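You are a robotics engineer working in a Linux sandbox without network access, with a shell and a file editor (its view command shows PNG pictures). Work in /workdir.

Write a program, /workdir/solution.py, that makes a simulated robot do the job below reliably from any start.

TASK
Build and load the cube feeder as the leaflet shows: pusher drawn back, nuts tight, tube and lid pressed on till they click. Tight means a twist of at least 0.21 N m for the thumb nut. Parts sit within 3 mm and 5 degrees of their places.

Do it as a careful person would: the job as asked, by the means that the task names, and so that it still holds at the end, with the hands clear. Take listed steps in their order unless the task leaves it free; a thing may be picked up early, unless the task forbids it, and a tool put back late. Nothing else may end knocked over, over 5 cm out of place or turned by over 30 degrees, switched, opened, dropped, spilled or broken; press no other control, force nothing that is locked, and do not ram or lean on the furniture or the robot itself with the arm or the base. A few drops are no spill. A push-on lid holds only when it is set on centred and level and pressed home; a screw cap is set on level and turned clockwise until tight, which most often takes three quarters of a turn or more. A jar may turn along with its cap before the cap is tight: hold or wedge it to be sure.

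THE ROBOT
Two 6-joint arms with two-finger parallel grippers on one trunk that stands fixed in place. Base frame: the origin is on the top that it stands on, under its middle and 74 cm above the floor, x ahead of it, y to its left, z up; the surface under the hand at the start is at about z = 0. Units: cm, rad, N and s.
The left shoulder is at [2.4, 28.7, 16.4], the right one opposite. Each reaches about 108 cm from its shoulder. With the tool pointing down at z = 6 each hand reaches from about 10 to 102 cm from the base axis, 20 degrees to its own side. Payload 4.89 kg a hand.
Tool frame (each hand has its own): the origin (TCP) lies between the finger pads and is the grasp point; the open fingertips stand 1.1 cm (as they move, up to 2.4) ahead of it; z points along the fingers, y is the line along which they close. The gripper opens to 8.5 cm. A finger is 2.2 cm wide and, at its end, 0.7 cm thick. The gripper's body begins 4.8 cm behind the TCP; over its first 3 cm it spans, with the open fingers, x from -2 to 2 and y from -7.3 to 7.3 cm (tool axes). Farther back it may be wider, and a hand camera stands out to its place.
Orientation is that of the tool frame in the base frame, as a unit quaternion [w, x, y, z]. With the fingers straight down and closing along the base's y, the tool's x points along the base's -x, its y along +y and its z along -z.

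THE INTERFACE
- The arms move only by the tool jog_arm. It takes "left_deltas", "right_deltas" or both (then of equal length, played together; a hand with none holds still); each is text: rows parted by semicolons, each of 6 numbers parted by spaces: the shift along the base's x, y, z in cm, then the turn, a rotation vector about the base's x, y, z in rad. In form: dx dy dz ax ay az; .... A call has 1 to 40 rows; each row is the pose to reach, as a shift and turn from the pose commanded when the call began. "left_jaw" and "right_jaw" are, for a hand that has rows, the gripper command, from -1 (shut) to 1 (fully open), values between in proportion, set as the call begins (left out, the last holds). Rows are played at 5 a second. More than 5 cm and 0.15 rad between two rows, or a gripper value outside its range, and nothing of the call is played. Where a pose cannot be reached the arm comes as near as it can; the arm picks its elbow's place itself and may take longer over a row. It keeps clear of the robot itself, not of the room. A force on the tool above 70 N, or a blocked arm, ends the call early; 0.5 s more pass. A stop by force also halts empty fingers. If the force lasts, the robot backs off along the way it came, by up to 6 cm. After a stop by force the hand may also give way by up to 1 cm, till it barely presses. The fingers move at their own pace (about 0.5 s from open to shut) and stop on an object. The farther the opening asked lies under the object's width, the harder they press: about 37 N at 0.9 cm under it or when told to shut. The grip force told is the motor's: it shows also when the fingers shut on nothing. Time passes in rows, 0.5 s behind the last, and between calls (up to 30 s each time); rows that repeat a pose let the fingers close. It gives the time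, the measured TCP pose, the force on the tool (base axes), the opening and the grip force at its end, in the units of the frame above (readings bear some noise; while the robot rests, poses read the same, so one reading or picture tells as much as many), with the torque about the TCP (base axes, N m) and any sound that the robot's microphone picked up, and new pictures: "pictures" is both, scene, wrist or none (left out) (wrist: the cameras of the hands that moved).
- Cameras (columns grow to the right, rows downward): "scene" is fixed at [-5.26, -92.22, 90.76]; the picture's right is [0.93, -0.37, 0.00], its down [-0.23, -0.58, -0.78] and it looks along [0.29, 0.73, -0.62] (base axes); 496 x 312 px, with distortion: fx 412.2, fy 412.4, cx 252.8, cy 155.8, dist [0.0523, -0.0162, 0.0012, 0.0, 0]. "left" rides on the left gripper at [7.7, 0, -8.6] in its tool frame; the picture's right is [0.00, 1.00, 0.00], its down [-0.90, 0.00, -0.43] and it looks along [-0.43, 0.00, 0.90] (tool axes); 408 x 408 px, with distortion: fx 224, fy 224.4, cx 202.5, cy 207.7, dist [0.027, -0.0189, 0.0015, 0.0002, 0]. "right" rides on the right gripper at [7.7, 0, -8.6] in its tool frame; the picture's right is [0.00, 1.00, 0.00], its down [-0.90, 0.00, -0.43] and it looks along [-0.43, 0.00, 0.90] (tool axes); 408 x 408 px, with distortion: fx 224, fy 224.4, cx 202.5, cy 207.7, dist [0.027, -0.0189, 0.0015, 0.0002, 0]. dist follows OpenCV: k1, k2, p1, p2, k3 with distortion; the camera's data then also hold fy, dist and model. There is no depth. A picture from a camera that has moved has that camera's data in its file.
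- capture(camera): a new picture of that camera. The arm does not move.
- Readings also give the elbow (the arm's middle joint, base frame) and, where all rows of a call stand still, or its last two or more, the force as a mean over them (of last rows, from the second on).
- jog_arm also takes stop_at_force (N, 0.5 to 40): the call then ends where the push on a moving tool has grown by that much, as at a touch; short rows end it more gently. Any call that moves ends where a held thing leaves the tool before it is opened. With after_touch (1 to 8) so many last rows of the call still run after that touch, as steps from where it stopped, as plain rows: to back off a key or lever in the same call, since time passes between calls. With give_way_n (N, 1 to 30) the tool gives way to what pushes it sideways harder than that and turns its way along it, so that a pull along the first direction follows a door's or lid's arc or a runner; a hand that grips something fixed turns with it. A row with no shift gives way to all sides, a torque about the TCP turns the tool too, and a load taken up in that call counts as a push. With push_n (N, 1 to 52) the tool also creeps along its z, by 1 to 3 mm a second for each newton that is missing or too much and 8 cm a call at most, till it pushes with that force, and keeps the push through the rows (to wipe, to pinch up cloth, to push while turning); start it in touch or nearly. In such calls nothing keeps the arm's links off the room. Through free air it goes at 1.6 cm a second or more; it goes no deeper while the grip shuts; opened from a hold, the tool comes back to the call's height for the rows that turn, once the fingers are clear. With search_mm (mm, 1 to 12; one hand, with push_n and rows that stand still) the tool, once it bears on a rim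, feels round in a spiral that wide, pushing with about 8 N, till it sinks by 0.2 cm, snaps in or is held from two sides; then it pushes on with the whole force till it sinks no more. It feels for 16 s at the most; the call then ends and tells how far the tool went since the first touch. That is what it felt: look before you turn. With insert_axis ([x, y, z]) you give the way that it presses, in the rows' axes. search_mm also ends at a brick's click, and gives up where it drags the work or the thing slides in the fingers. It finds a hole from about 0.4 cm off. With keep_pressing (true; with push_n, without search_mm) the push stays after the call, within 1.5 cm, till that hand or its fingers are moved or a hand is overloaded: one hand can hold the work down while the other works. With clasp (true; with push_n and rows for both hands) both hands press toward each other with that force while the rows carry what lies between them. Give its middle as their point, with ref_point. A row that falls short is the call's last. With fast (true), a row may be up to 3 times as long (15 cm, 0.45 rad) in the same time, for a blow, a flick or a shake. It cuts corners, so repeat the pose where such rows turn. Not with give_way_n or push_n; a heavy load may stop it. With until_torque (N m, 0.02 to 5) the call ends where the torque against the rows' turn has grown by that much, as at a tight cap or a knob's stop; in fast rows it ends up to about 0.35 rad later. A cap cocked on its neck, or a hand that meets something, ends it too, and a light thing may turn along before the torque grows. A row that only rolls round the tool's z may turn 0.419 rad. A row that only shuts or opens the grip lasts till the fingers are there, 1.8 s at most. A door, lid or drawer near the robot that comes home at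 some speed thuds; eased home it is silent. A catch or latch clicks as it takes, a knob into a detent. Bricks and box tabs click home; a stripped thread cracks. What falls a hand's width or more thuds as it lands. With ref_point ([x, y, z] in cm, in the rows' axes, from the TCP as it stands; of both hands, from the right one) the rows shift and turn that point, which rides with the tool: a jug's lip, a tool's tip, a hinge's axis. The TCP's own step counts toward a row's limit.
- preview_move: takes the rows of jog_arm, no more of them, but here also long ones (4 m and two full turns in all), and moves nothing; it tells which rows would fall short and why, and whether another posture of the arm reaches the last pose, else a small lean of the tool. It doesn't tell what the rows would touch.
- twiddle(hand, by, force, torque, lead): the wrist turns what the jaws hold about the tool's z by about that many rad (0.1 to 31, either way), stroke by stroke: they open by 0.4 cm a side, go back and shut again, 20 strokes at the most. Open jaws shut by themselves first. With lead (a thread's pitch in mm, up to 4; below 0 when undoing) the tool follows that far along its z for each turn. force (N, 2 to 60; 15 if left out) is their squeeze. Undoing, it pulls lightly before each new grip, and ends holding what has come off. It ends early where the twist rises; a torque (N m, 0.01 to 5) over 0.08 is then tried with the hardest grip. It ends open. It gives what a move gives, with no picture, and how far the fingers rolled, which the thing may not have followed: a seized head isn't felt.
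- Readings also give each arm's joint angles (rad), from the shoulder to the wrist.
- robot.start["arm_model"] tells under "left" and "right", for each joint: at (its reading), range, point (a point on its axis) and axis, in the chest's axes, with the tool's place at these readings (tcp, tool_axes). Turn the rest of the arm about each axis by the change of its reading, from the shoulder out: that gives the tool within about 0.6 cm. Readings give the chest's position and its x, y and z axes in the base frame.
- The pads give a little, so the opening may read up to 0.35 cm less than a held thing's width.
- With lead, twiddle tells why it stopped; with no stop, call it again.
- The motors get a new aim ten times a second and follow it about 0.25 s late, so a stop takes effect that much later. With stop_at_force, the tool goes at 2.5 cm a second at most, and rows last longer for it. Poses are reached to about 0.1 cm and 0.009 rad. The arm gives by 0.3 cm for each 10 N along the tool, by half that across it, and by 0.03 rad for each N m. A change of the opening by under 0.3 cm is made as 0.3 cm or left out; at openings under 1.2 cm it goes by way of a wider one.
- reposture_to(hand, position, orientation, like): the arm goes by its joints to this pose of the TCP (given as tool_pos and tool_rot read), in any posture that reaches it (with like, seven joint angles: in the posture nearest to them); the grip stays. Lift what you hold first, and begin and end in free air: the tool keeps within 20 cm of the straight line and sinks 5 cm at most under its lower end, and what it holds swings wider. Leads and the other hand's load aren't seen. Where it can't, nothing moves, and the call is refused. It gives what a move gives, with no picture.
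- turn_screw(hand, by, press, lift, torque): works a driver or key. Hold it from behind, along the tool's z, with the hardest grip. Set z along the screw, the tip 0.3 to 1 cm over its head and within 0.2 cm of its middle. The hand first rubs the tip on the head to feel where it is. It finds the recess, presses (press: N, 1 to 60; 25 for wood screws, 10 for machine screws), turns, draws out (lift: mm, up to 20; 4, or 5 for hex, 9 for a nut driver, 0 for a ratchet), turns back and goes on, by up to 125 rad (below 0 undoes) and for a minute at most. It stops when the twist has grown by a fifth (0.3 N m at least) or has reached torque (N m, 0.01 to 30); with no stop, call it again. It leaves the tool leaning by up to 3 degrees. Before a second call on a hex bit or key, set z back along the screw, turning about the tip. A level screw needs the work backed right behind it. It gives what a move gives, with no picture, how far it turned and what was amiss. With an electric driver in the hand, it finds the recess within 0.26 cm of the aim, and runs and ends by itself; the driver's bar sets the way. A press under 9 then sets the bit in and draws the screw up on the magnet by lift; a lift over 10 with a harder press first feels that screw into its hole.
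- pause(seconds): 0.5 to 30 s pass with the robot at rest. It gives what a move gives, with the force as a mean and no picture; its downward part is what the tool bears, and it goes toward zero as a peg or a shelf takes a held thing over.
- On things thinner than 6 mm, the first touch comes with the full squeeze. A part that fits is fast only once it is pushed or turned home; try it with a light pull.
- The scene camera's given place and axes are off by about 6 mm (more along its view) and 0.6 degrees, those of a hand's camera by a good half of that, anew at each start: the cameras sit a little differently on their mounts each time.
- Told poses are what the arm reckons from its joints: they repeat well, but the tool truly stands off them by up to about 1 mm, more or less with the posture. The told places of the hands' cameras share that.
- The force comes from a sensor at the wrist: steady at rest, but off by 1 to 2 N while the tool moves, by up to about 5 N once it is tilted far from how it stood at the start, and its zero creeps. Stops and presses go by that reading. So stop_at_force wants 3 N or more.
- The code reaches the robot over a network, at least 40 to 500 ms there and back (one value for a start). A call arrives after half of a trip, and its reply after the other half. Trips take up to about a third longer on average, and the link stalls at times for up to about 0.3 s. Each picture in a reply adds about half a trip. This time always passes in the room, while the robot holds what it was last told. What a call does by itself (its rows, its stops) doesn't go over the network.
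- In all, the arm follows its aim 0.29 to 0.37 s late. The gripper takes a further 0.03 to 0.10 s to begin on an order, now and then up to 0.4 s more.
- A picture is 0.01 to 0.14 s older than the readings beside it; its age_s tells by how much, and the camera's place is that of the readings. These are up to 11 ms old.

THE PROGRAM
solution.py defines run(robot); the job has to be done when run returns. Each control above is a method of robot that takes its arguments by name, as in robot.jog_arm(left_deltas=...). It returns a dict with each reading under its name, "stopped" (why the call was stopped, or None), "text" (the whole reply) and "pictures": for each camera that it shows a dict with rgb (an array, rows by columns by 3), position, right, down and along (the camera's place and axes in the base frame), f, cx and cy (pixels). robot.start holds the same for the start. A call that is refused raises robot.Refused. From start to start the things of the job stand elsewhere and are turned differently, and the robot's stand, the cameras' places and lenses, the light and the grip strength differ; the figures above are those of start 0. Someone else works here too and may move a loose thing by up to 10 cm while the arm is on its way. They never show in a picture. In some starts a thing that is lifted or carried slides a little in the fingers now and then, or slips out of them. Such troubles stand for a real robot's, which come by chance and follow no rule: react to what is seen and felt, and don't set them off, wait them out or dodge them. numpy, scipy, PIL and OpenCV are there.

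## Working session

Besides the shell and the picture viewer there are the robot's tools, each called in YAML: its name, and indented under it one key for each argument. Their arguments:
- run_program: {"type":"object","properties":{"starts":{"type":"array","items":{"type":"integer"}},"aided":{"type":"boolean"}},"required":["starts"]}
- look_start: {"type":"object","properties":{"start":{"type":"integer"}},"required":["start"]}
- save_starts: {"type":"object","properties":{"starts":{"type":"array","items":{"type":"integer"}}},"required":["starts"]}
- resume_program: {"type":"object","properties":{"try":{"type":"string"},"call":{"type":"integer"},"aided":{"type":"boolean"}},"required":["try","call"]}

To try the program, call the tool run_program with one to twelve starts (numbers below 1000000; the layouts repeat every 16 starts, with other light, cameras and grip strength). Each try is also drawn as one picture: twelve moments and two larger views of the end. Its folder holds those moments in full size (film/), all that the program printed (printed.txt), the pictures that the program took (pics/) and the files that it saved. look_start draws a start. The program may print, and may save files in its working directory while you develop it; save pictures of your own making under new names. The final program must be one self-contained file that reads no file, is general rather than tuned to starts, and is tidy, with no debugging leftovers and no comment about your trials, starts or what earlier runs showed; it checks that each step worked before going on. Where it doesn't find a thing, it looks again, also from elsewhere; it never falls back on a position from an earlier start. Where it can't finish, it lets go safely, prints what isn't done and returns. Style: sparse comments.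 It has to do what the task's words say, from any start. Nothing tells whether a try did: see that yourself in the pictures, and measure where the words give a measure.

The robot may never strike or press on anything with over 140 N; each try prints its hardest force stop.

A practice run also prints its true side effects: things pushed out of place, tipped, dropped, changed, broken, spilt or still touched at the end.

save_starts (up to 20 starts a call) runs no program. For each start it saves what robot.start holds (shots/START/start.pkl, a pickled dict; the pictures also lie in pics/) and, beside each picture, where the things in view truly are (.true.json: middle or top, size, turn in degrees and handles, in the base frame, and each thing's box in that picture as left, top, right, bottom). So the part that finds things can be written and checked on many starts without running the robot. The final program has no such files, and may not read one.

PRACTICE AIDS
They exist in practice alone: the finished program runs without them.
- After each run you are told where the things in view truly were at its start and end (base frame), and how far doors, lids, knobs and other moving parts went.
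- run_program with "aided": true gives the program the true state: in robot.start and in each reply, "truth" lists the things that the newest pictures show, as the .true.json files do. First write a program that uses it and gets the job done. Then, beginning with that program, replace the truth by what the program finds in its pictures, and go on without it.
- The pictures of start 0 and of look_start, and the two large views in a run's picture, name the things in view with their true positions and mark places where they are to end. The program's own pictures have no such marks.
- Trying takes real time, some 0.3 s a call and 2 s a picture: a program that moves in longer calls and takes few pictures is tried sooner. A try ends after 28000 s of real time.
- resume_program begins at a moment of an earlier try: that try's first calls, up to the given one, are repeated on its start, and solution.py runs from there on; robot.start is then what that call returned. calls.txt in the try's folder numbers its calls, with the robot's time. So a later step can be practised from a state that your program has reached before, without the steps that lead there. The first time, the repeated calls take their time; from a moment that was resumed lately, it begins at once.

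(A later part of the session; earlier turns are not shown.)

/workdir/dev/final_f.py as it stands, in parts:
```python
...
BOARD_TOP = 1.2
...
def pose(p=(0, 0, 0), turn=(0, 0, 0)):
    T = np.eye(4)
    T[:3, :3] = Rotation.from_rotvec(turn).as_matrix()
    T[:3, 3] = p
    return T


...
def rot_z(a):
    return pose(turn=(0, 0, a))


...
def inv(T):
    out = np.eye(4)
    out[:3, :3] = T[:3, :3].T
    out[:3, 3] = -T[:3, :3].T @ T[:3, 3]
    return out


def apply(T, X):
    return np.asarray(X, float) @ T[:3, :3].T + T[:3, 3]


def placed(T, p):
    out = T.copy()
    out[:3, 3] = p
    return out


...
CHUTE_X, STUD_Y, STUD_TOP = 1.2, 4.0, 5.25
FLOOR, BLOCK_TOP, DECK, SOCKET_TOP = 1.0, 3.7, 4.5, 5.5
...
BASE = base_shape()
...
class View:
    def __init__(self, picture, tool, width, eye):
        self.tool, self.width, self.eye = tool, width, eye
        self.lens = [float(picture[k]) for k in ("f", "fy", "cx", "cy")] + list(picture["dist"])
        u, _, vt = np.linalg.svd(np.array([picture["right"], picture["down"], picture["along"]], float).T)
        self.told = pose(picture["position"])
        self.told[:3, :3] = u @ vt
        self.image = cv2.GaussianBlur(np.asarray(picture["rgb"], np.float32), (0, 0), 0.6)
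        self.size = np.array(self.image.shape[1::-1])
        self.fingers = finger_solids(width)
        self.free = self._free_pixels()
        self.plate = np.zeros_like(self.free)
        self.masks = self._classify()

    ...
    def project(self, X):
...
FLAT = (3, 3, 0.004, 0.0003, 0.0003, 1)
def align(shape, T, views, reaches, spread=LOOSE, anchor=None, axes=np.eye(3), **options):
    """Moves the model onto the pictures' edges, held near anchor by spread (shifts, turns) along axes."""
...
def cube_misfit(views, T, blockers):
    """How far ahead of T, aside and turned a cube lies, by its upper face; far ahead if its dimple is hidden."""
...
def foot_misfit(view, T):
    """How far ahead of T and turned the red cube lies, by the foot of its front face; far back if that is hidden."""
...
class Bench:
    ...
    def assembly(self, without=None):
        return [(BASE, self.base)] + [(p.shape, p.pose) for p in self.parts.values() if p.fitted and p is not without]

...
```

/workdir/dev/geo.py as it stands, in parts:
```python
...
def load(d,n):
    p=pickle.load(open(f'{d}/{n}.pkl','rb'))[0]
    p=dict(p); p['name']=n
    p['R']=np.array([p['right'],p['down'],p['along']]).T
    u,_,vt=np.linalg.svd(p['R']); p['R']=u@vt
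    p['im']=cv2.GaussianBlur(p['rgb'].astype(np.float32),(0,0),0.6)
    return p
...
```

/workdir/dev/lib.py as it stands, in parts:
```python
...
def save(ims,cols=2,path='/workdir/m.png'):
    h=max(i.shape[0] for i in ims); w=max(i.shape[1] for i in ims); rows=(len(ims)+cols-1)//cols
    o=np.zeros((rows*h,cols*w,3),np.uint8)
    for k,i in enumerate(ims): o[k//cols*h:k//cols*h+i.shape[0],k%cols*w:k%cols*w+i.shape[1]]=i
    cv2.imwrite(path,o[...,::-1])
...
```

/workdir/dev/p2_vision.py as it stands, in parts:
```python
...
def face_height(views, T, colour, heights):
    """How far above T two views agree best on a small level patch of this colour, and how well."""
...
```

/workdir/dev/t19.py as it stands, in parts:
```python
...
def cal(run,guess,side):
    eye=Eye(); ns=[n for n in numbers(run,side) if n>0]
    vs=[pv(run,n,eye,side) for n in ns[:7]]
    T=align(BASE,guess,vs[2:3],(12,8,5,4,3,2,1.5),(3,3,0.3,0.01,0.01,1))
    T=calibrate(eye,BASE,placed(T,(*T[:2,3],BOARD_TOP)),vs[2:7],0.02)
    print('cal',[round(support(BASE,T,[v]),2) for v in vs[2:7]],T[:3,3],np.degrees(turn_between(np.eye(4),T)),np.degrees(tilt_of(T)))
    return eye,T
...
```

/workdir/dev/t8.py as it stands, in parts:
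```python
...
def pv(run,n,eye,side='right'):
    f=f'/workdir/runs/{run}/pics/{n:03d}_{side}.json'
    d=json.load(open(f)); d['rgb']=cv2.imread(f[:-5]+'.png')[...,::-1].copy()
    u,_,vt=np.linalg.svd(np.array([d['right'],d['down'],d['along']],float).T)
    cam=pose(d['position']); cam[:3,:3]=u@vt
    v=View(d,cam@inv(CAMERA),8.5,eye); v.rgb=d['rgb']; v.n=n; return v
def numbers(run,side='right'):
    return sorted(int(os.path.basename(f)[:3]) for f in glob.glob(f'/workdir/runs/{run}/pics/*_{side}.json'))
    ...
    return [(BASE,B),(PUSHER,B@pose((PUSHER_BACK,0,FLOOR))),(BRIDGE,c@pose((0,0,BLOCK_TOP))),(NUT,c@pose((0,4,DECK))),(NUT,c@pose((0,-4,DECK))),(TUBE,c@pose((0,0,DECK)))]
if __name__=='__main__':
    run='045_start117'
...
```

```bash
cd /workdir/dev; cat > t28.py <<'EOF'
from t19 import *
def auto(run,g0,g1):
    eyes={}
    for side in ('left','right'): eyes[side],B=cal(run,pose((*g0[:2],BOARD_TOP),(0,0,np.radians(g0[2]))),side)
    B=placed(rot_z(np.radians(g1[2]-g0[2]))@B,(*g1[:2],B[2,3])); ims=[]
    pics=sorted((n,side) for side in ('left','right') for n in numbers(run,side) if n>150)
    tubeviews=[];outlets=[]
    for n,side in pics:
        d=json.load(open(f'/workdir/runs/{run}/pics/{n:03d}_{side}.json'))
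        p=apply(inv(B),d['position'])
        if 13.3<p[0]<16.7 and abs(p[1])<0.7 and 17.3<p[2]<21.7: outlets.append((n,side))
        if abs(np.hypot(p[0]-1.2,p[1])-2.2)<0.5 and abs(p[2]-25.1)<0.5: tubeviews.append((n,side))
    print(run,'tube',tubeviews,'outlet',outlets)
    n,side=outlets[-1] if outlets else (None,None)
    if n:
        v=pv(run,n,eyes[side],side)
        B2=align(BASE,B,[v],(6,4,3,2,1.5,1.2),FLAT,blockers=assembly(B)[1:])
        a,t=foot_misfit(v,B2@pose((CHUTE_X,0,FLOOR)))
        print('  RED ahead',round(a,2),'turn',round(np.degrees(t),1))
        c=np.clip(v.project(apply(B2,(2.45,0,1)))[0].astype(int),36,372)
        ims.append(cv2.resize(v.rgb[c[1]-36:c[1]+36,c[0]-36:c[0]+36],None,fx=4,fy=4,interpolation=cv2.INTER_CUBIC))
    vs=[pv(run,n,eyes[side],side) for n,side in tubeviews[-2:]]
    B2=align(BASE,B,vs,(6,4,3,2,1.5,1.2),FLAT,blockers=assembly(B)[1:])
    a,s,t=cube_misfit(vs,B2@pose((CHUTE_X,0,FLOOR+5)),assembly(B2))
    print('  GREEN',round(a,2),round(s,2),round(np.degrees(t),1))
    v=vs[0]; c=np.clip(v.project(apply(B2,(1.2,0,8.5)))[0].astype(int),36,372)
    ims.append(cv2.resize(v.rgb[c[1]-36:c[1]+36,c[0]-36:c[0]+36],None,fx=4,fy=4,interpolation=cv2.INTER_CUBIC))
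    return [(255*(im/255.)**0.6).astype(np.uint8) for im in ims]
if __name__=='__main__':
    ims=[]
    for run,g0,g1 in (('060_start195',(42,2.5,178),(42,2.4,178)),('060_start198',(32.9,1,5),(33,1,5)),('060_start208',(37.6,-0.9,-92),(37.5,-0.9,-93)),('060_start211',(42,2.5,178),(41.9,2.6,178)),('060_start212',(37,-5,-90),(37,-5,-90))):
        try: ims+=auto(run,g0,g1)
        except Exception as e: print(run,'err',repr(e))
    save(ims,4)
EOF
python3 t28.py 2>&1 | grep -v '^cal'
```

```text
060_start195 tube [(304, 'right'), (306, 'right'), (335, 'left'), (337, 'left'), (364, 'right'), (366, 'right'), (393, 'right'), (395, 'right')] outlet [(368, 'right'), (397, 'right')]
foot 0.07 1.1 40.0
  RED ahead 0.07 turn 1.1
misfit 2.65 [-0.08  0.06] 0.9
  GREEN -0.08 0.06 0.9
060_start198 tube [(294, 'right'), (296, 'right'), (322, 'right'), (324, 'right'), (354, 'right'), (356, 'right')] outlet [(327, 'right'), (358, 'right')]
foot -0.09 -1.5 25.0
  RED ahead -0.09 turn -1.5
misfit 2.76 [-0.06  0.01] 0.4
  GREEN -0.06 0.01 0.4
060_start208 tube [(295, 'right'), (297, 'right'), (323, 'right'), (325, 'right'), (352, 'right'), (354, 'right')] outlet [(327, 'right'), (356, 'right')]
foot -0.14 -0.4 20.0
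  RED ahead -0.14 turn -0.4
misfit 2.33 [-0.05 -0.1 ] 1.3
  GREEN -0.05 -0.1 1.3
060_start211 tube [(343, 'right'), (345, 'right'), (369, 'right'), (371, 'right'), (399, 'right'), (401, 'right')] outlet [(374, 'right'), (403, 'right')]
foot 0.07 -0.6 49.0
  RED ahead 0.07 turn -0.6
misfit 2.33 [0.11 0.08] 1.0
  GREEN 0.11 0.08 1.0
060_start212 tube [(341, 'right'), (343, 'right'), (366, 'right'), (368, 'right'), (395, 'right'), (397, 'right')] outlet [(370, 'right'), (400, 'right')]
foot -0.06 -0.8 30.0
  RED ahead -0.06 turn -0.8
misfit 2.66 [-0.15 -0.02] 0.2
  GREEN -0.15 -0.02 0.2
```

View /workdir/m.png

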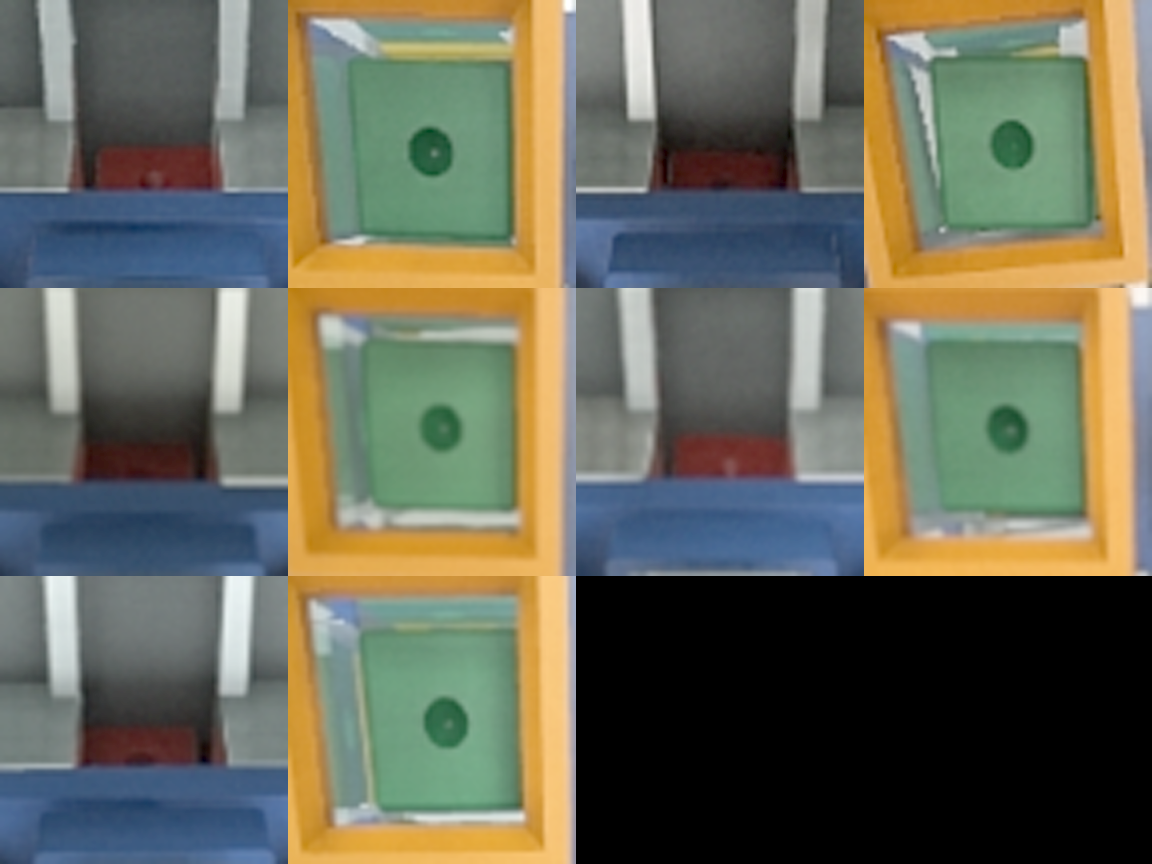

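run_program:
  starts: [214,215,216,217,218,219,220,221,222,223,224,225]

```text
start 214: the program ran to its end; ended at 788 s after 367 calls; force stops 0; side effects: none; picture: runs/061_start214/film.png
truly, at the start (base frame, cm): feeder base middle [32.9, 1.0, 3.8], turned 5.0 degrees; pusher middle [33.7, 28.5, 3.3], turned 94.0 degrees; bridge plate middle [23.9, 23.3, 2.1], turned 99.0 degrees; test cube middle [28.9, -28.3, 2.5], turned -95.0 degrees; test cube middle [44.7, -20.8, 2.5], turned -63.0 degrees; test cube middle [27.8, -22.2, 2.5], turned -162.0 degrees; thumb nut middle [34.6, 11.1, 2.0], turned -107.0 degrees; thumb nut middle [18.3, 4.0, 1.4], turned -103.0 degrees; cube tube middle [29.5, -10.4, 4.5], turned -91.0 degrees; tube lid middle [21.2, -12.2, 2.5], turned -19.0 degrees; feeder leaflet middle [58.0, 0.0, 13.3], turned -90.0 degrees; blue plug middle [49.2, 37.7, 0.7], turned -15.0 degrees; blue plug middle [45.8, 37.7, 0.7], turned -176.0 degrees; green plug middle [42.2, 37.7, 0.7], turned -5.0 degrees; green plug middle [38.8, 37.7, 0.7], turned -64.0 degrees; white plug middle [35.2, 37.7, 0.7], turned -5.0 degrees
truly, at the end (base frame, cm): feeder base middle [33.0, 1.0, 3.8], turned 5.0 degrees; pusher middle [29.2, 0.6, 4.7], turned 5.0 degrees; bridge plate middle [34.1, 1.2, 5.8], turned 5.0 degrees; test cube middle [34.3, 0.9, 3.5], turned -84.0 degrees; test cube middle [34.1, 1.1, 6.0], turned -86.0 degrees; test cube middle [34.1, 1.2, 8.4], turned -175.0 degrees; thumb nut middle [33.9, 5.1, 6.4], turned 110.0 degrees; thumb nut middle [34.6, -2.9, 6.4], turned -97.0 degrees; cube tube middle [34.1, 1.2, 9.0], turned -84.0 degrees; tube lid middle [34.1, 1.2, 12.8], turned 6.0 degrees;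 green plug middle [38.8, 37.7, 0.7], turned -64.0 degrees; green plug middle [42.2, 37.7, 0.7], turned -5.0 degrees; green lead middle [40.5, 49.4, 0.2]; white plug middle [35.2, 37.7, 0.7], turned -5.0 degrees; blue plug middle [45.8, 37.7, 0.7], turned -176.0 degrees; white lead middle [33.5, 49.4, 0.2]
Setback: the red cube lies askew before the pusher.
The feeder is built and loaded.

start 215: the program ran to its end; ended at 900 s after 415 calls; force stops 0; side effects: none; picture: runs/061_start215/film.png
truly, at the start (base frame, cm): feeder base middle [42.4, -5.4, 3.8], turned -5.0 degrees; pusher middle [42.4, 21.8, 3.7], turned 83.0 degrees; bridge plate middle [23.5, 1.5, 2.0], turned 175.0 degrees; test cube middle [22.1, -30.2, 1.3], turned -3.0 degrees; test cube middle [34.8, -22.6, 2.5], turned 73.0 degrees; test cube middle [28.3, -11.6, 2.5], turned -170.0 degrees; thumb nut middle [27.7, 25.5, 0.8], turned 50.0 degrees; thumb nut middle [36.2, 26.4, 0.8], turned -37.0 degrees; cube tube middle [47.2, -17.4, 4.5], turned -42.0 degrees; tube lid middle [43.7, -31.8, 2.5], turned -146.0 degrees; blue plug middle [54.2, 32.7, 0.7], turned -15.0 degrees; blue plug middle [50.8, 32.7, 0.7], turned -176.0 degrees; green plug middle [47.2, 32.7, 0.7], turned -5.0 degrees; feeder leaflet middle [62.7, -5.4, 13.3], turned -90.0 degrees; green plug middle [43.7, 32.7, 0.7], turned -64.0 degrees; white plug middle [40.2, 32.7, 0.7], turned -5.0 degrees
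truly, at the end (base frame, cm): feeder base middle [42.4, -5.2, 3.8], turned -5.0 degrees; pusher middle [38.6, -4.9, 4.7], turned -4.0 degrees; bridge plate middle [43.6, -5.4, 5.8], turned 175.0 degrees; test cube middle [43.6, -5.4, 6.0], turned 87.0 degrees; test cube middle [43.6, -5.4, 8.4], turned 175.0 degrees; thumb nut middle [44.0, -1.3, 6.4], turned 100.0 degrees; thumb nut middle [43.3, -9.3, 6.4], turned -24.0 degrees; cube tube middle [43.6, -5.4, 9.0], turned -4.0 degrees; tube lid middle [43.6, -5.4, 12.8], turned 175.0 degrees; green t-shirt middle [34.0, -59.3, 2.5], its own corners (two of the hem, then the upper outer ends) [[37.8, -60.8, 0.2], [33.8, -55.9, 3.9], [31.8, -48.6, 1.8], [39.2, -69.8, 0.1]], the middle of its top edge [22.1, -54.0, 0.5], 23% lying open
The feeder is built and loaded.

start 216: the program ran to its end; ended at 813 s after 394 calls; force stops 0; side effects: none; picture: runs/061_start216/film.png
truly, at the start (base frame, cm): feeder base middle [33.5, 0.4, 3.8], turned -19.0 degrees; pusher middle [32.9, 32.8, 1.4], turned 161.0 degrees; bridge plate middle [45.8, 26.3, 2.1], turned 68.0 degrees; test cube middle [36.5, -26.7, 2.5], turned -135.0 degrees; test cube middle [34.0, -14.5, 2.5], turned -98.0 degrees; test cube middle [49.6, -26.7, 2.5], turned 72.0 degrees; thumb nut middle [23.1, 21.7, 1.3], turned -74.0 degrees; thumb nut middle [45.2, 16.5, 2.0], turned 75.0 degrees; cube tube middle [49.2, -8.2, 4.5], turned -175.0 degrees; tube lid middle [23.2, -21.8, 2.3], turned -59.0 degrees; feeder leaflet middle [63.3, 1.2, 13.3], turned -91.0 degrees; blue plug middle [50.8, 37.7, 0.7], turned -176.0 degrees; blue plug middle [54.2, 37.7, 0.7], turned -15.0 degrees; green plug middle [47.2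, 37.7, 0.7], turned -5.0 degrees; green plug middle [43.8, 37.7, 0.7], turned -64.0 degrees; white plug middle [40.2, 37.7, 0.7], turned -4.0 degrees
truly, at the end (base frame, cm): feeder base middle [33.5, 0.4, 3.8], turned -19.0 degrees; pusher middle [29.8, 1.6, 4.7], turned -19.0 degrees; bridge plate middle [34.7, -0.1, 5.8], turned 161.0 degrees; test cube middle [34.7, -0.1, 3.5], turned 162.0 degrees; test cube middle [34.6, 0.1, 6.0], turned -110.0 degrees; test cube middle [34.6, -0.1, 8.4], turned 67.0 degrees; thumb nut middle [33.4, -3.8, 6.4], turned -126.0 degrees; thumb nut middle [35.9, 3.8, 6.4], turned 28.0 degrees; cube tube middle [34.7, -0.1, 9.0], turned 160.0 degrees; tube lid middle [34.7, -0.1, 12.8], turned -110.0 degrees; green t-shirt middle [34.0, -54.3, 2.5], its own corners (two of the hem, then the upper outer ends) [[37.8, -55.8, 0.2], [33.7, -50.9, 3.9], [31.8, -43.6, 1.8], [39.2, -64.8, 0.1]], the middle of its top edge [22.1, -49.0, 0.5], 23% lying open
Setback: the red cube had shifted toward the outlet.
Setback: the red cube had shifted toward the outlet.
The feeder is built and loaded.

start 217: the program ran to its end; ended at 851 s after 355 calls; force stops 0; side effects: none; picture: runs/061_start217/film.png
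truly, at the start (base frame, cm): feeder base middle [37.0, -5.0, 3.8], turned -90.0 degrees; pusher middle [37.7, 25.8, 3.2], turned 83.0 degrees; bridge plate middle [35.5, 11.0, 2.1], turned 148.0 degrees; test cube middle [48.4, -27.2, 2.5], turned 175.0 degrees; test cube middle [36.4, -22.4, 2.5], turned 88.0 degrees; test cube middle [28.8, -27.8, 2.5], turned -169.0 degrees; thumb nut middle [27.8, -4.1, 2.0], turned -48.0 degrees; thumb nut middle [45.1, 14.4, 2.0], turned -131.0 degrees; cube tube middle [47.9, -18.7, 4.5], turned -8.0 degrees; tube lid middle [22.6, -12.5, 2.1], turned -180.0 degrees; feeder leaflet middle [62.5, -5.6, 13.3], turned -92.0 degrees; feeder kit board middle [37.0, -5.0, 0.6], turned -90.0 degrees; blue plug middle [54.2, 32.7, 0.7], turned -15.0 degrees; blue plug middle [50.8, 32.7, 0.7], turned -176.0 degrees
truly, at the end (base frame, cm): feeder base middle [36.9, -4.8, 3.8], turned -91.0 degrees; pusher middle [37.0, -0.9, 4.7], turned -91.0 degrees; bridge plate middle [36.9, -6.0, 5.8], turned -90.0 degrees; test cube middle [37.0, -5.9, 6.0], turned 86.0 degrees; thumb nut middle [40.9, -6.0, 6.4], turned -107.0 degrees; thumb nut middle [32.9, -6.0, 6.4], turned 160.0 degrees; cube tube middle [36.9, -6.0, 9.0], turned 0.0 degrees; tube lid middle [36.9, -6.0, 12.8], turned -180.0 degrees; green t-shirt middle [34.0, -59.3, 2.5], its own corners (two of the hem, then the upper outer ends) [[37.8, -60.8, 0.2], [33.7, -55.9, 3.9], [31.8, -48.6, 1.8], [39.2, -69.8, 0.1]], the middle of its top edge [22.1, -54.0, 0.5], 23% lying open; red plug middle [33.2, 32.7, 0.7], turned -4.0 degrees; red plug middle [29.8, 32.7, 0.7], turned -84.0 degrees
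Setback: the second nut has moved.
The feeder is built and loaded.

start 218: the program ran to its end; ended at 789 s after 357 calls; force stops 0; side effects: none; picture: runs/061_start218/film.png
truly, at the start (base frame, cm): feeder base middle [37.0, -5.0, 3.8], turned -90.0 degrees; pusher middle [41.1, 8.3, 3.7], turned -8.0 degrees; bridge plate middle [27.9, 17.1, 2.1], turned -109.0 degrees; test cube middle [23.6, -35.1, 1.3], turned -125.0 degrees; test cube middle [38.0, -22.4, 2.5], turned -81.0 degrees; test cube middle [27.3, -17.9, 2.5], turned -5.0 degrees; thumb nut middle [26.0, 7.9, 2.0], turned -17.0 degrees; thumb nut middle [41.6, 24.0, 1.2], turned 27.0 degrees; cube tube middle [49.6, -10.1, 4.5], turned 173.0 degrees; tube lid middle [28.8, -28.4, 2.5], turned -93.0 degrees; blue plug middle [54.2, 32.7, 0.7], turned -15.0 degrees; blue plug middle [50.8, 32.7, 0.7], turned -176.0 degrees; green plug middle [47.2, 32.7, 0.7], turned -5.0 degrees; green plug middle [43.7, 32.7, 0.7], turned -64.0 degrees; white plug middle [40.2, 32.7, 0.7], turned -5.0 degrees; feeder leaflet middle [63.0, -5.0, 13.3], turned -90.0 degrees
truly, at the end (base frame, cm): feeder base middle [37.0, -4.9, 3.8], turned -90.0 degrees; pusher middle [37.0, -1.1, 4.7], turned -90.0 degrees; bridge plate middle [36.9, -6.2, 5.8], turned -90.0 degrees; test cube middle [37.0, -6.3, 3.5], turned 145.0 degrees; test cube middle [37.0, -6.1, 6.0], turned -92.0 degrees; test cube middle [36.8, -6.2, 8.4], turned -1.0 degrees; thumb nut middle [40.9, -6.2, 6.4], turned -77.0 degrees; thumb nut middle [32.9, -6.1, 6.4], turned -44.0 degrees; cube tube middle [36.9, -6.2, 9.0], turned 179.0 degrees; tube lid middle [36.9, -6.2, 12.8], turned -91.0 degrees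; green t-shirt middle [34.0, -59.3, 2.5], its own corners (two of the hem, then the upper outer ends) [[37.8, -60.8, 0.2], [33.8, -55.9, 3.9], [31.8, -48.6, 1.8], [39.2, -69.8, 0.1]], the middle of its top edge [22.1, -54.0, 0.5], 23% lying open; red plug middle [33.2, 32.7, 0.7], turned -4.0 degrees; red plug middle [29.7, 32.7, 0.7], turned -84.0 degrees
Setback: the left arm was stopped: stopped in row 13 (left hand): the held thing left the tool; the commanded pose is now the measured one.
The feeder is built and loaded.

start 219: the program ran to its end; ended at 793 s after 373 calls; force stops 0; side effects: none; picture: runs/061_start219/film.png
truly, at the start (base frame, cm): feeder base middle [24.2, -2.1, 3.7], turned -170.0 degrees; pusher middle [35.0, 10.0, 3.7], turned 139.0 degrees; bridge plate middle [33.3, 22.9, 2.1], turned 159.0 degrees; test cube middle [40.4, -36.2, 1.3], turned -26.0 degrees; test cube middle [37.7, -16.5, 2.5], turned -175.0 degrees; test cube middle [24.1, -29.8, 2.5], turned 170.0 degrees; thumb nut middle [41.6, 24.0, 1.0], turned 71.0 degrees; thumb nut middle [39.1, 1.8, 2.0], turned -179.0 degrees; cube tube middle [44.7, -4.9, 4.5], turned 82.0 degrees; tube lid middle [38.2, -27.8, 2.5], turned -95.0 degrees; feeder leaflet middle [58.2, -5.1, 13.3], turned -90.0 degrees; blue plug middle [49.2, 32.7, 0.7], turned -15.0 degrees; blue plug middle [45.8, 32.7, 0.7], turned -176.0 degrees; green plug middle [42.2, 32.7, 0.7], turned -5.0 degrees; green plug middle [38.8, 32.7, 0.7], turned -64.0 degrees; white plug middle [35.2, 32.7, 0.7], turned -5.0 degrees
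truly, at the end (base frame, cm): feeder base middle [24.2, -2.0, 3.7], turned -170.0 degrees; pusher middle [28.0, -1.4, 4.7], turned -171.0 degrees; bridge plate middle [23.0, -2.2, 5.7], turned -170.0 degrees; test cube middle [23.1, -2.1, 3.3], turned -79.0 degrees; test cube middle [22.9, -2.2, 5.8], turned -169.0 degrees; test cube middle [22.9, -2.2, 8.3], turned -166.0 degrees; thumb nut middle [22.3, 1.7, 6.3], turned 23.0 degrees; thumb nut middle [23.6, -6.2, 6.3], turned 143.0 degrees; cube tube middle [22.9, -2.2, 8.9], turned 101.0 degrees; tube lid middle [22.8, -2.2, 12.7], turned -79.0 degrees; green lead middle [40.5, 44.4, 0.2]; white lead middle [33.5, 44.4, 0.2]; blue lead middle [47.5, 44.5, 0.2]; green plug middle [38.8, 32.7, 0.7], turned -64.0 degrees; green plug middle [42.2, 32.7, 0.7], turned -5.0 degrees; white plug middle [35.2, 32.7, 0.7], turned -5.0 degrees
Setback: the red cube lies askew before the pusher.
The feeder is built and loaded.

start 220: the program ran to its end; ended at 683 s after 316 calls; force stops 0; side effects: none; picture: runs/061_start220/film.png
truly, at the start (base frame, cm): feeder base middle [40.2, -2.0, 3.8], turned 146.0 degrees; pusher middle [45.3, 22.2, 3.7], turned 123.0 degrees; bridge plate middle [27.1, 27.7, 2.1], turned -118.0 degrees; test cube middle [20.1, -12.8, 1.3], turned -139.0 degrees; test cube middle [41.7, -20.0, 2.5], turned 111.0 degrees; test cube middle [24.7, -3.9, 2.5], turned -77.0 degrees; thumb nut middle [26.9, 7.8, 2.0], turned 13.0 degrees; thumb nut middle [44.9, 13.7, 2.0], turned -167.0 degrees; cube tube middle [47.3, -15.5, 4.5], turned 160.0 degrees; tube lid middle [35.6, -26.0, 2.5], turned 18.0 degrees; feeder leaflet middle [62.4, 0.7, 13.3], turned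 -89.0 degrees; blue plug middle [54.2, 37.7, 0.7], turned -15.0 degrees; blue plug middle [50.8, 37.7, 0.7], turned -176.0 degrees; green plug middle [47.2, 37.7, 0.7], turned -5.0 degrees; green plug middle [43.8, 37.7, 0.7], turned -64.0 degrees; white plug middle [40.2, 37.7, 0.7], turned -5.0 degrees
truly, at the end (base frame, cm): feeder base middle [40.2, -1.9, 3.8], turned 146.0 degrees; pusher middle [43.4, -4.2, 4.7], turned 145.0 degrees; bridge plate middle [39.2, -1.3, 5.8], turned -34.0 degrees; test cube middle [39.2, -1.2, 6.0], turned 56.0 degrees; thumb nut middle [41.4, 2.0, 6.4], turned -24.0 degrees; thumb nut middle [36.9, -4.6, 6.4], turned 160.0 degrees; cube tube middle [39.2, -1.3, 9.0], turned 145.0 degrees; tube lid middle [39.2, -1.3, 12.8], turned -35.0 degrees; green t-shirt middle [34.0, -54.3, 2.5], its own corners (two of the hem, then the upper outer ends) [[37.8, -55.8, 0.2], [33.7, -50.9, 3.9], [31.8, -43.6, 1.8], [39.2, -64.8, 0.1]], the middle of its top edge [22.1, -49.0, 0.5], 23% lying open; white plug middle [40.2, 37.7, 0.7], turned -5.0 degrees; white plug middle [36.8, 37.7, 0.7], turned -64.0 degrees; green plug middle [43.8, 37.7, 0.7], turned -64.0 degrees; white lead middle [38.5, 49.4, 0.2]; red plug middle [33.2, 37.7, 0.7], turned -4.0 degrees; green lead middle [45.5, 49.4, 0.2]; green plug middle [47.2, 37.7, 0.7], turned -5.0 degrees
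The feeder is built and loaded.

start 221: the program ran to its end; ended at 896 s after 424 calls; force stops 0; side effects: none; picture: runs/061_start221/film.png
truly, at the start (base frame, cm): feeder base middle [36.0, -15.8, 3.8], turned -90.0 degrees; pusher middle [43.3, -1.6, 3.7], turned 68.0 degrees; bridge plate middle [27.2, 14.4, 1.7], turned 113.0 degrees; test cube middle [36.7, -43.3, 2.5], turned 38.0 degrees; test cube middle [35.6, -31.0, 2.5], turned -122.0 degrees; test cube middle [27.5, -42.0, 2.5], turned 7.0 degrees; thumb nut middle [45.1, -14.8, 2.0], turned 137.0 degrees; thumb nut middle [36.6, 2.8, 2.0], turned 157.0 degrees; cube tube middle [48.4, -25.7, 4.5], turned -151.0 degrees; tube lid middle [46.3, -38.5, 2.5], turned 34.0 degrees; feeder leaflet middle [62.5, -13.4, 13.3], turned -90.0 degrees; blue plug middle [54.2, 22.7, 0.7], turned -15.0 degrees; blue plug middle [50.8, 22.7, 0.7], turned -176.0 degrees; green plug middle [47.2, 22.7, 0.7], turned -5.0 degrees; green plug middle [43.7, 22.7, 0.7], turned -64.0 degrees; white plug middle [40.2, 22.7, 0.7], turned -5.0 degrees
truly, at the end (base frame, cm): feeder base middle [36.1, -15.7, 3.8], turned -89.0 degrees; pusher middle [36.0, -11.8, 4.7], turned -89.0 degrees; bridge plate middle [36.0, -16.8, 5.8], turned 91.0 degrees; test cube middle [35.9, -16.9, 3.5], turned 1.0 degrees; test cube middle [36.1, -17.0, 6.0], turned -88.0 degrees; test cube middle [36.0, -16.8, 8.4], turned -1.0 degrees; thumb nut middle [32.1, -17.0, 6.4], turned 159.0 degrees; thumb nut middle [40.1, -16.8, 6.4], turned 102.0 degrees; cube tube middle [36.0, -16.8, 9.0], turned -178.0 degrees; tube lid middle [36.0, -16.8, 12.8], turned 2.0 degrees; yellow lead middle [24.5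, 34.4, 0.2]; white plug middle [36.7, 22.7, 0.7], turned -64.0 degrees; red plug middle [33.2, 22.7, 0.7], turned -4.0 degrees; red plug middle [29.7, 22.7, 0.7], turned -84.0 degrees; green t-shirt middle [34.0, -69.3, 2.5], its own corners (two of the hem, then the upper outer ends) [[37.8, -70.8, 0.2], [33.8, -65.9, 3.9], [31.8, -58.6, 1.8], [39.2, -79.8, 0.1]], the middle of its top edge [22.1, -64.0, 0.5], 23% lying open; yellow plug middle [26.2, 22.7, 0.7], turned -42.0 degrees
Setback: the red cube lies askew before the pusher.
The feeder is built and loaded.

start 222: the program ran to its end; ended at 749 s after 355 calls; force stops 0; side effects: none; picture: runs/061_start222/film.png
truly, at the start (base frame, cm): feeder base middle [38.3, -0.9, 3.8], turned 141.0 degrees; pusher middle [40.3, 14.4, 3.7], turned -158.0 degrees; bridge plate middle [26.8, 21.6, 2.1], turned 82.0 degrees; test cube middle [43.2, -28.6, 2.5], turned 25.0 degrees; test cube middle [33.9, -16.1, 2.5], turned -84.0 degrees; test cube middle [27.8, -34.2, 1.3], turned 38.0 degrees; thumb nut middle [24.4, -1.0, 2.0], turned -168.0 degrees; thumb nut middle [23.8, 6.5, 2.0], turned -77.0 degrees; cube tube middle [41.7, -14.6, 4.5], turned -106.0 degrees; tube lid middle [25.5, -25.2, 2.5], turned -119.0 degrees; feeder leaflet middle [60.4, -6.1, 13.3], turned -88.0 degrees; blue plug middle [54.2, 32.7, 0.7], turned -15.0 degrees; blue plug middle [50.8, 32.7, 0.7], turned -176.0 degrees; green plug middle [47.2, 32.7, 0.7], turned -5.0 degrees; green plug middle [43.8, 32.7, 0.7], turned -64.0 degrees; feeder kit board middle [34.2, -2.4, 0.6], turned -89.0 degrees
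truly, at the end (base frame, cm): feeder base middle [38.2, -0.8, 3.8], turned 141.0 degrees; pusher middle [41.2, -3.3, 4.7], turned 140.0 degrees; bridge plate middle [37.3, -0.1, 5.8], turned 141.0 degrees; test cube middle [37.3, -0.3, 6.0], turned -129.0 degrees; thumb nut middle [39.8, 3.0, 6.4], turned 153.0 degrees; thumb nut middle [34.7, -3.2, 6.4], turned -110.0 degrees; cube tube middle [37.3, -0.1, 9.0], turned -129.0 degrees; tube lid middle [37.3, -0.1, 12.8], turned -129.0 degrees; white lead middle [38.5, 44.4, 0.2]; green lead middle [45.5, 44.4, 0.2]; red lead middle [31.5, 44.5, 0.2]; white plug middle [40.2, 32.7, 0.7], turned -5.0 degrees; white plug middle [36.8, 32.7, 0.7], turned -64.0 degrees; green plug middle [43.8, 32.7, 0.7], turned -64.0 degrees; green t-shirt middle [34.0, -59.3, 2.5], its own corners (two of the hem, then the upper outer ends) [[37.8, -60.8, 0.2], [33.7, -55.9, 3.9], [31.8, -48.6, 1.8], [39.2, -69.8, 0.1]], the middle of its top edge [22.1, -54.0, 0.5], 23% lying open; red plug middle [33.2, 32.7, 0.7], turned -4.0 degrees
The feeder is built and loaded.

start 223: the program ran to its end; ended at 798 s after 396 calls; force stops 0; side effects: none; picture: runs/061_start223/film.png
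truly, at the start (base frame, cm): feeder base middle [37.0, -4.3, 3.8], turned -90.0 degrees; pusher middle [46.5, 14.6, 3.7], turned -26.0 degrees; bridge plate middle [28.7, 16.7, 2.1], turned -169.0 degrees; test cube middle [26.6, -29.2, 2.5], turned -24.0 degrees; test cube middle [45.6, -22.9, 2.5], turned 54.0 degrees; test cube middle [42.2, -30.5, 2.5], turned 40.0 degrees; thumb nut middle [25.2, 0.6, 2.0], turned 56.0 degrees; thumb nut middle [46.4, 7.0, 2.0], turned 44.0 degrees; cube tube middle [47.0, -2.5, 4.5], turned 71.0 degrees; tube lid middle [34.7, -33.5, 2.1], turned 0.0 degrees; feeder leaflet middle [62.9, -9.6, 13.3], turned -92.0 degrees; blue plug middle [54.2, 32.7, 0.7], turned -15.0 degrees; blue plug middle [50.8, 32.7, 0.7], turned -176.0 degrees; green plug middle [47.2, 32.7, 0.7], turned -5.0 degrees; feeder kit board middle [37.0, -4.3, 0.6], turned -90.0 degrees; green plug middle [43.8, 32.7, 0.7], turned -64.0 degrees
truly, at the end (base frame, cm): feeder base middle [37.1, -4.1, 3.8], turned -90.0 degrees; pusher middle [37.0, -0.2, 4.7], turned -91.0 degrees; bridge plate middle [37.1, -5.3, 5.8], turned -90.0 degrees; test cube middle [37.1, -5.3, 3.5], turned -1.0 degrees; test cube middle [37.2, -5.3, 6.0], turned 88.0 degrees; test cube middle [37.0, -5.4, 8.4], turned 0.0 degrees; thumb nut middle [41.1, -5.3, 6.4], turned -135.0 degrees; thumb nut middle [33.1, -5.3, 6.4], turned -77.0 degrees; cube tube middle [37.1, -5.3, 9.0], turned 89.0 degrees; tube lid middle [37.1, -5.3, 12.8], turned -1.0 degrees; green t-shirt middle [34.0, -59.3, 2.5], its own corners (two of the hem, then the upper outer ends) [[37.8, -60.8, 0.2], [33.7, -55.9, 3.9], [31.8, -48.6, 1.8], [39.2, -69.8, 0.1]], the middle of its top edge [22.1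, -54.0, 0.5], 23% lying open
Setback: the bridge has moved.
Setback: the bridge did not go in.
Setback: the first nut did not go in.
The feeder is built and loaded.

start 224: the program ran to its end; ended at 732 s after 358 calls; force stops 0; side effects: none; picture: runs/061_start224/film.png
truly, at the start (base frame, cm): feeder base middle [37.6, -0.9, 3.8], turned -92.0 degrees; pusher middle [35.8, 15.8, 3.7], turned 96.0 degrees; bridge plate middle [26.9, 4.2, 2.1], turned -175.0 degrees; test cube middle [53.2, -26.0, 1.3], turned 178.0 degrees; test cube middle [45.4, -21.3, 2.5], turned 41.0 degrees; test cube middle [24.8, -16.1, 2.5], turned 78.0 degrees; thumb nut middle [27.5, 15.7, 2.0], turned -2.0 degrees; thumb nut middle [26.8, 22.3, 2.0], turned 45.0 degrees; cube tube middle [48.9, -3.5, 4.5], turned -125.0 degrees; tube lid middle [30.5, -26.4, 2.5], turned -29.0 degrees; feeder leaflet middle [63.1, 2.7, 13.3], turned -90.0 degrees; blue plug middle [54.2, 37.7, 0.7], turned -15.0 degrees; blue plug middle [50.8, 37.7, 0.7], turned -176.0 degrees; green plug middle [47.2, 37.7, 0.7], turned -5.0 degrees; green plug middle [43.8, 37.7, 0.7], turned -64.0 degrees; white plug middle [40.2, 37.7, 0.7], turned -5.0 degrees
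truly, at the end (base frame, cm): feeder base middle [37.5, -0.8, 3.8], turned -93.0 degrees; pusher middle [37.7, 3.1, 4.7], turned -93.0 degrees; bridge plate middle [37.5, -1.9, 5.8], turned -93.0 degrees; test cube middle [37.5, -1.8, 6.0], turned -3.0 degrees; test cube middle [37.4, -1.9, 8.4], turned 87.0 degrees; thumb nut middle [33.5, -1.8, 6.4], turned -82.0 degrees; thumb nut middle [41.5, -2.2, 6.4], turned 10.0 degrees; cube tube middle [37.5, -1.9, 9.0], turned -93.0 degrees; tube lid middle [37.5, -1.9, 12.8], turned -2.0 degrees; white plug middle [40.2, 37.7, 0.7], turned -5.0 degrees; green t-shirt middle [34.0, -54.3, 2.5], its own corners (two of the hem, then the upper outer ends) [[37.8, -55.8, 0.2], [33.7, -50.9, 3.9], [31.8, -43.6, 1.8], [39.2, -64.8, 0.1]], the middle of its top edge [22.1, -49.0, 0.5], 23% lying open; white plug middle [36.8, 37.7, 0.7], turned -64.0 degrees; green plug middle [43.8, 37.7, 0.7], turned -64.0 degrees; white lead middle [38.5, 49.4, 0.2]; red plug middle [33.2, 37.7, 0.7], turned -4.0 degrees; green lead middle [45.5, 49.4, 0.2]
Setback: the bridge did not go in.
The feeder is built and loaded.

start 225: the program ran to its end; ended at 741 s after 360 calls; force stops 0; side effects: none; picture: runs/061_start225/film.png
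truly, at the start (base frame, cm): feeder base middle [37.0, -10.0, 3.8], turned -90.0 degrees; pusher middle [28.8, 9.8, 3.7], turned 129.0 degrees; bridge plate middle [29.8, 20.3, 1.8], turned 139.0 degrees; test cube middle [30.4, -22.2, 2.5], turned -120.0 degrees; test cube middle [44.0, -21.6, 2.5], turned 99.0 degrees; test cube middle [32.6, -28.6, 2.5], turned -6.0 degrees; thumb nut middle [24.7, -3.0, 2.0], turned -82.0 degrees; thumb nut middle [45.7, -7.7, 2.0], turned 11.0 degrees; cube tube middle [47.4, -15.7, 4.5], turned 27.0 degrees; tube lid middle [51.1, -36.3, 2.1], turned 14.0 degrees; blue plug middle [54.2, 27.7, 0.7], turned -15.0 degrees; blue plug middle [50.8, 27.7, 0.7], turned -176.0 degrees; feeder leaflet middle [63.0, -10.0, 13.3], turned -90.0 degrees; green plug middle [47.2, 27.7, 0.7], turned -5.0 degrees; green plug middle [43.8, 27.7, 0.7], turned -64.0 degrees; white plug middle [40.2, 27.7, 0.7], turned -5.0 degrees
truly, at the end (base frame, cm): feeder base middle [36.9, -9.9, 3.8], turned -90.0 degrees; pusher middle [36.9, -6.1, 4.7], turned -91.0 degrees; bridge plate middle [36.9, -11.1, 5.8], turned -90.0 degrees; test cube middle [36.9, -11.2, 3.5], turned 178.0 degrees; test cube middle [37.0, -11.2, 6.0], turned 2.0 degrees; test cube middle [37.1, -11.2, 8.4], turned -1.0 degrees; thumb nut middle [40.9, -11.2, 6.4], turned -138.0 degrees; thumb nut middle [32.9, -11.1, 6.4], turned -43.0 degrees; cube tube middle [36.9, -11.1, 9.0], turned -1.0 degrees; tube lid middle [36.9, -11.1, 12.8], turned -1.0 degrees; green t-shirt middle [34.0, -64.3, 2.5], its own corners (two of the hem, then the upper outer ends) [[37.8, -65.8, 0.2], [33.7, -60.9, 3.9], [31.8, -53.6, 1.8], [39.2, -74.8, 0.1]], the middle of its top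 edge [22.1, -59.0, 0.5], 23% lying open
The feeder is built and loaded.
```

```bash
cd /workdir/dev; nproc; cat > t29.py <<'EOF'
from t19 import *
import pickle, multiprocessing as mp
START={0:(37.6,-0.9,-92),1:(37,-10,-90),2:(28.7,-5.6,26),3:(42,2.5,178),4:(37,-5,-90),5:(37,-15,-90),6:(32.9,1,5),7:(42.4,-5.4,-5),8:(33.5,0.4,-19),9:(37,-5,-90),10:(37,-5,-90),11:(24.2,-2.1,-170),12:(40.2,-2,146),13:(36,-15.8,-90),14:(38.3,-0.9,141),15:(37,-4.3,-90)}
def gather(run):
    try:
        g0=START[int(run.split('start')[1])%16]
        eyes={}
        for side in ('left','right'): eyes[side],B=cal(run,pose((*g0[:2],BOARD_TOP),(0,0,np.radians(g0[2]))),side)
        pics=sorted((n,side) for side in ('left','right') for n in numbers(run,side) if n>150)
        tv=[];out=[]
        for n,side in pics:
            d=json.load(open(f'/workdir/runs/{run}/pics/{n:03d}_{side}.json'))
            p=apply(inv(B),d['position'])
            if 13.0<p[0]<17 and abs(p[1])<0.9 and 17.3<p[2]<21.7: out.append((n,side))
            if abs(np.hypot(p[0]-1.2,p[1])-2.2)<0.7 and abs(p[2]-25.1)<0.5: tv.append((n,side))
        res=[]
        for a,b in zip(tv,tv[1:]):
            if b[0]-a[0] in (2,3) and a[1]==b[1]:
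                vs=[pv(run,n,eyes[s],s) for n,s in (a,b)]
                B=align(BASE,B,vs,(8,6,4,3,2,1.5,1.2),FLAT,blockers=assembly(B)[1:])
                ms=[face_height(vs,B@pose((CHUTE_X,0,FLOOR+2.5*(k+1))),c,np.arange(-0.3,0.31,0.1))[0] for k,c in enumerate(('red','yellow','green'))]
                res.append((int(np.argmax(ms)),max(ms),B,vs))
        outs=[]
        for n,s in out[-1:]:
            v=pv(run,n,eyes[s],s); B2=align(BASE,B,[v],(6,4,3,2,1.5,1.2),FLAT,blockers=assembly(B)[1:]); outs.append((B2,v))
        return run,res,outs
    except Exception as e:
        print(run,'ERR',repr(e)); return run,[],[]
if __name__=='__main__':
    runs=[os.path.basename(r) for r in sorted(glob.glob('/workdir/runs/*')) if os.path.basename(r)[:3] in sys.argv[2:]]
    with mp.Pool(4) as p: D=p.map(gather,runs,1)
    pickle.dump(D,open(sys.argv[1],'wb'))
    for run,res,outs in D: print(run,[(k,round(m,2)) for k,m,_,_ in res],[np.round((lambda a:(a[0],np.degrees(a[1])))(foot_misfit(v,B@pose((CHUTE_X,0,FLOOR)))),2).tolist() for B,v in outs])
EOF
sed -i '1a import sys' t29.py; time OMP_NUM_THREADS=1 OPENBLAS_NUM_THREADS=1 python3 t29.py tubes.pkl 058 060 061 2>&1 | grep -v '^cal\|^foot'; grep -n "def face_height" -A22 p2_vision.py
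```

```text
2
426:def face_height(views, T, colour, heights):
427-    """How far above T two views agree best on a small level patch of this colour, and how well."""
428-    patch = np.array(list(itertools.product(*[np.arange(-0.7, 0.71, 0.07)] * 2, [0])))
429-    matches = []
430-    for z in heights:
431-        uvs = [view.project(apply(T, patch + z * UP))[None].astype(np.float32) for view in views]
432-        a, b = (cv2.remap(view.image, uv, None, cv2.INTER_LINEAR)[0].mean(1) for view, uv in zip(views, uvs))
433-        share = min(view.lookup(view.masks[colour], uv[0]).mean() for view, uv in zip(views, uvs))
434-        matches.append((np.corrcoef(a, b)[0, 1] * min(share / 0.12, 1), z))
435-    return max(matches)
436-
437-
438-def cube_misfit(views, T, blockers):
439-    """How far ahead of T, aside and turned a cube lies, by its upper face; far ahead if its dimple is hidden."""
440-    spots = np.array(list(itertools.product(np.arange(-0.4, 1.1, 0.02), np.arange(-0.3, 0.31, 0.02), [0])))
441-    found = []
442-    for view in views:
443-        circles = [apply(T, spots[:, None] + circle(0, 0, r, CUBE_SIZE)) for r in (0.46, 0.27)]
444-        uvs = [view.project(X.reshape(-1, 3)).reshape(len(spots), -1, 2).astype(np.float32) for X in circles]
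445-        ring, core = (cv2.remap(view.image.mean(2), uv, None, cv2.INTER_LINEAR) for uv in uvs)
446-        contrast = np.sort(ring)[:, :4].mean(1) / core.mean(1)
447-        found.append((contrast.max(), spots[contrast.argmax()]))
448-    best = max(contrast for contrast, _ in found)
real	2m51.847s
user	3m49.268s
sys	0m29.695s
```

```bash
cd /workdir/dev; ls -la tubes.pkl; free -m; head -20 off.py
```

```text
-rw-r--r-- 1 agent agent 1344025234 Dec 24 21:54 tubes.pkl
               total        used        free      shared  buff/cache   available
Mem:            3984         273        3804          13          60        3711
Swap:              0           0           0
from lib import *
exec(open('/workdir/dev/p4_task.py').read())
import time
np.set_printoptions(suppress=True,precision=2,linewidth=170)
class FakeRobot:
    class Refused(Exception): pass
    def __init__(s):
        s.start=pickle.load(open(sorted(glob.glob('/workdir/shots/*/start.pkl'))[0],'rb'))
_d=open('/workdir/dev/dbg.py').read(); _pk=pickle
exec(_d[_d.index('def load_state'):_d.index('def _wrap')])
def state(run,c): 
    b=load_state(FakeRobot(),f'{rundir(run)}/c{c}.state'); return b
def states(run): return sorted(int(os.path.basename(f)[1:-6]) for f in glob.glob(rundir(run)+'/c*.state'))
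```

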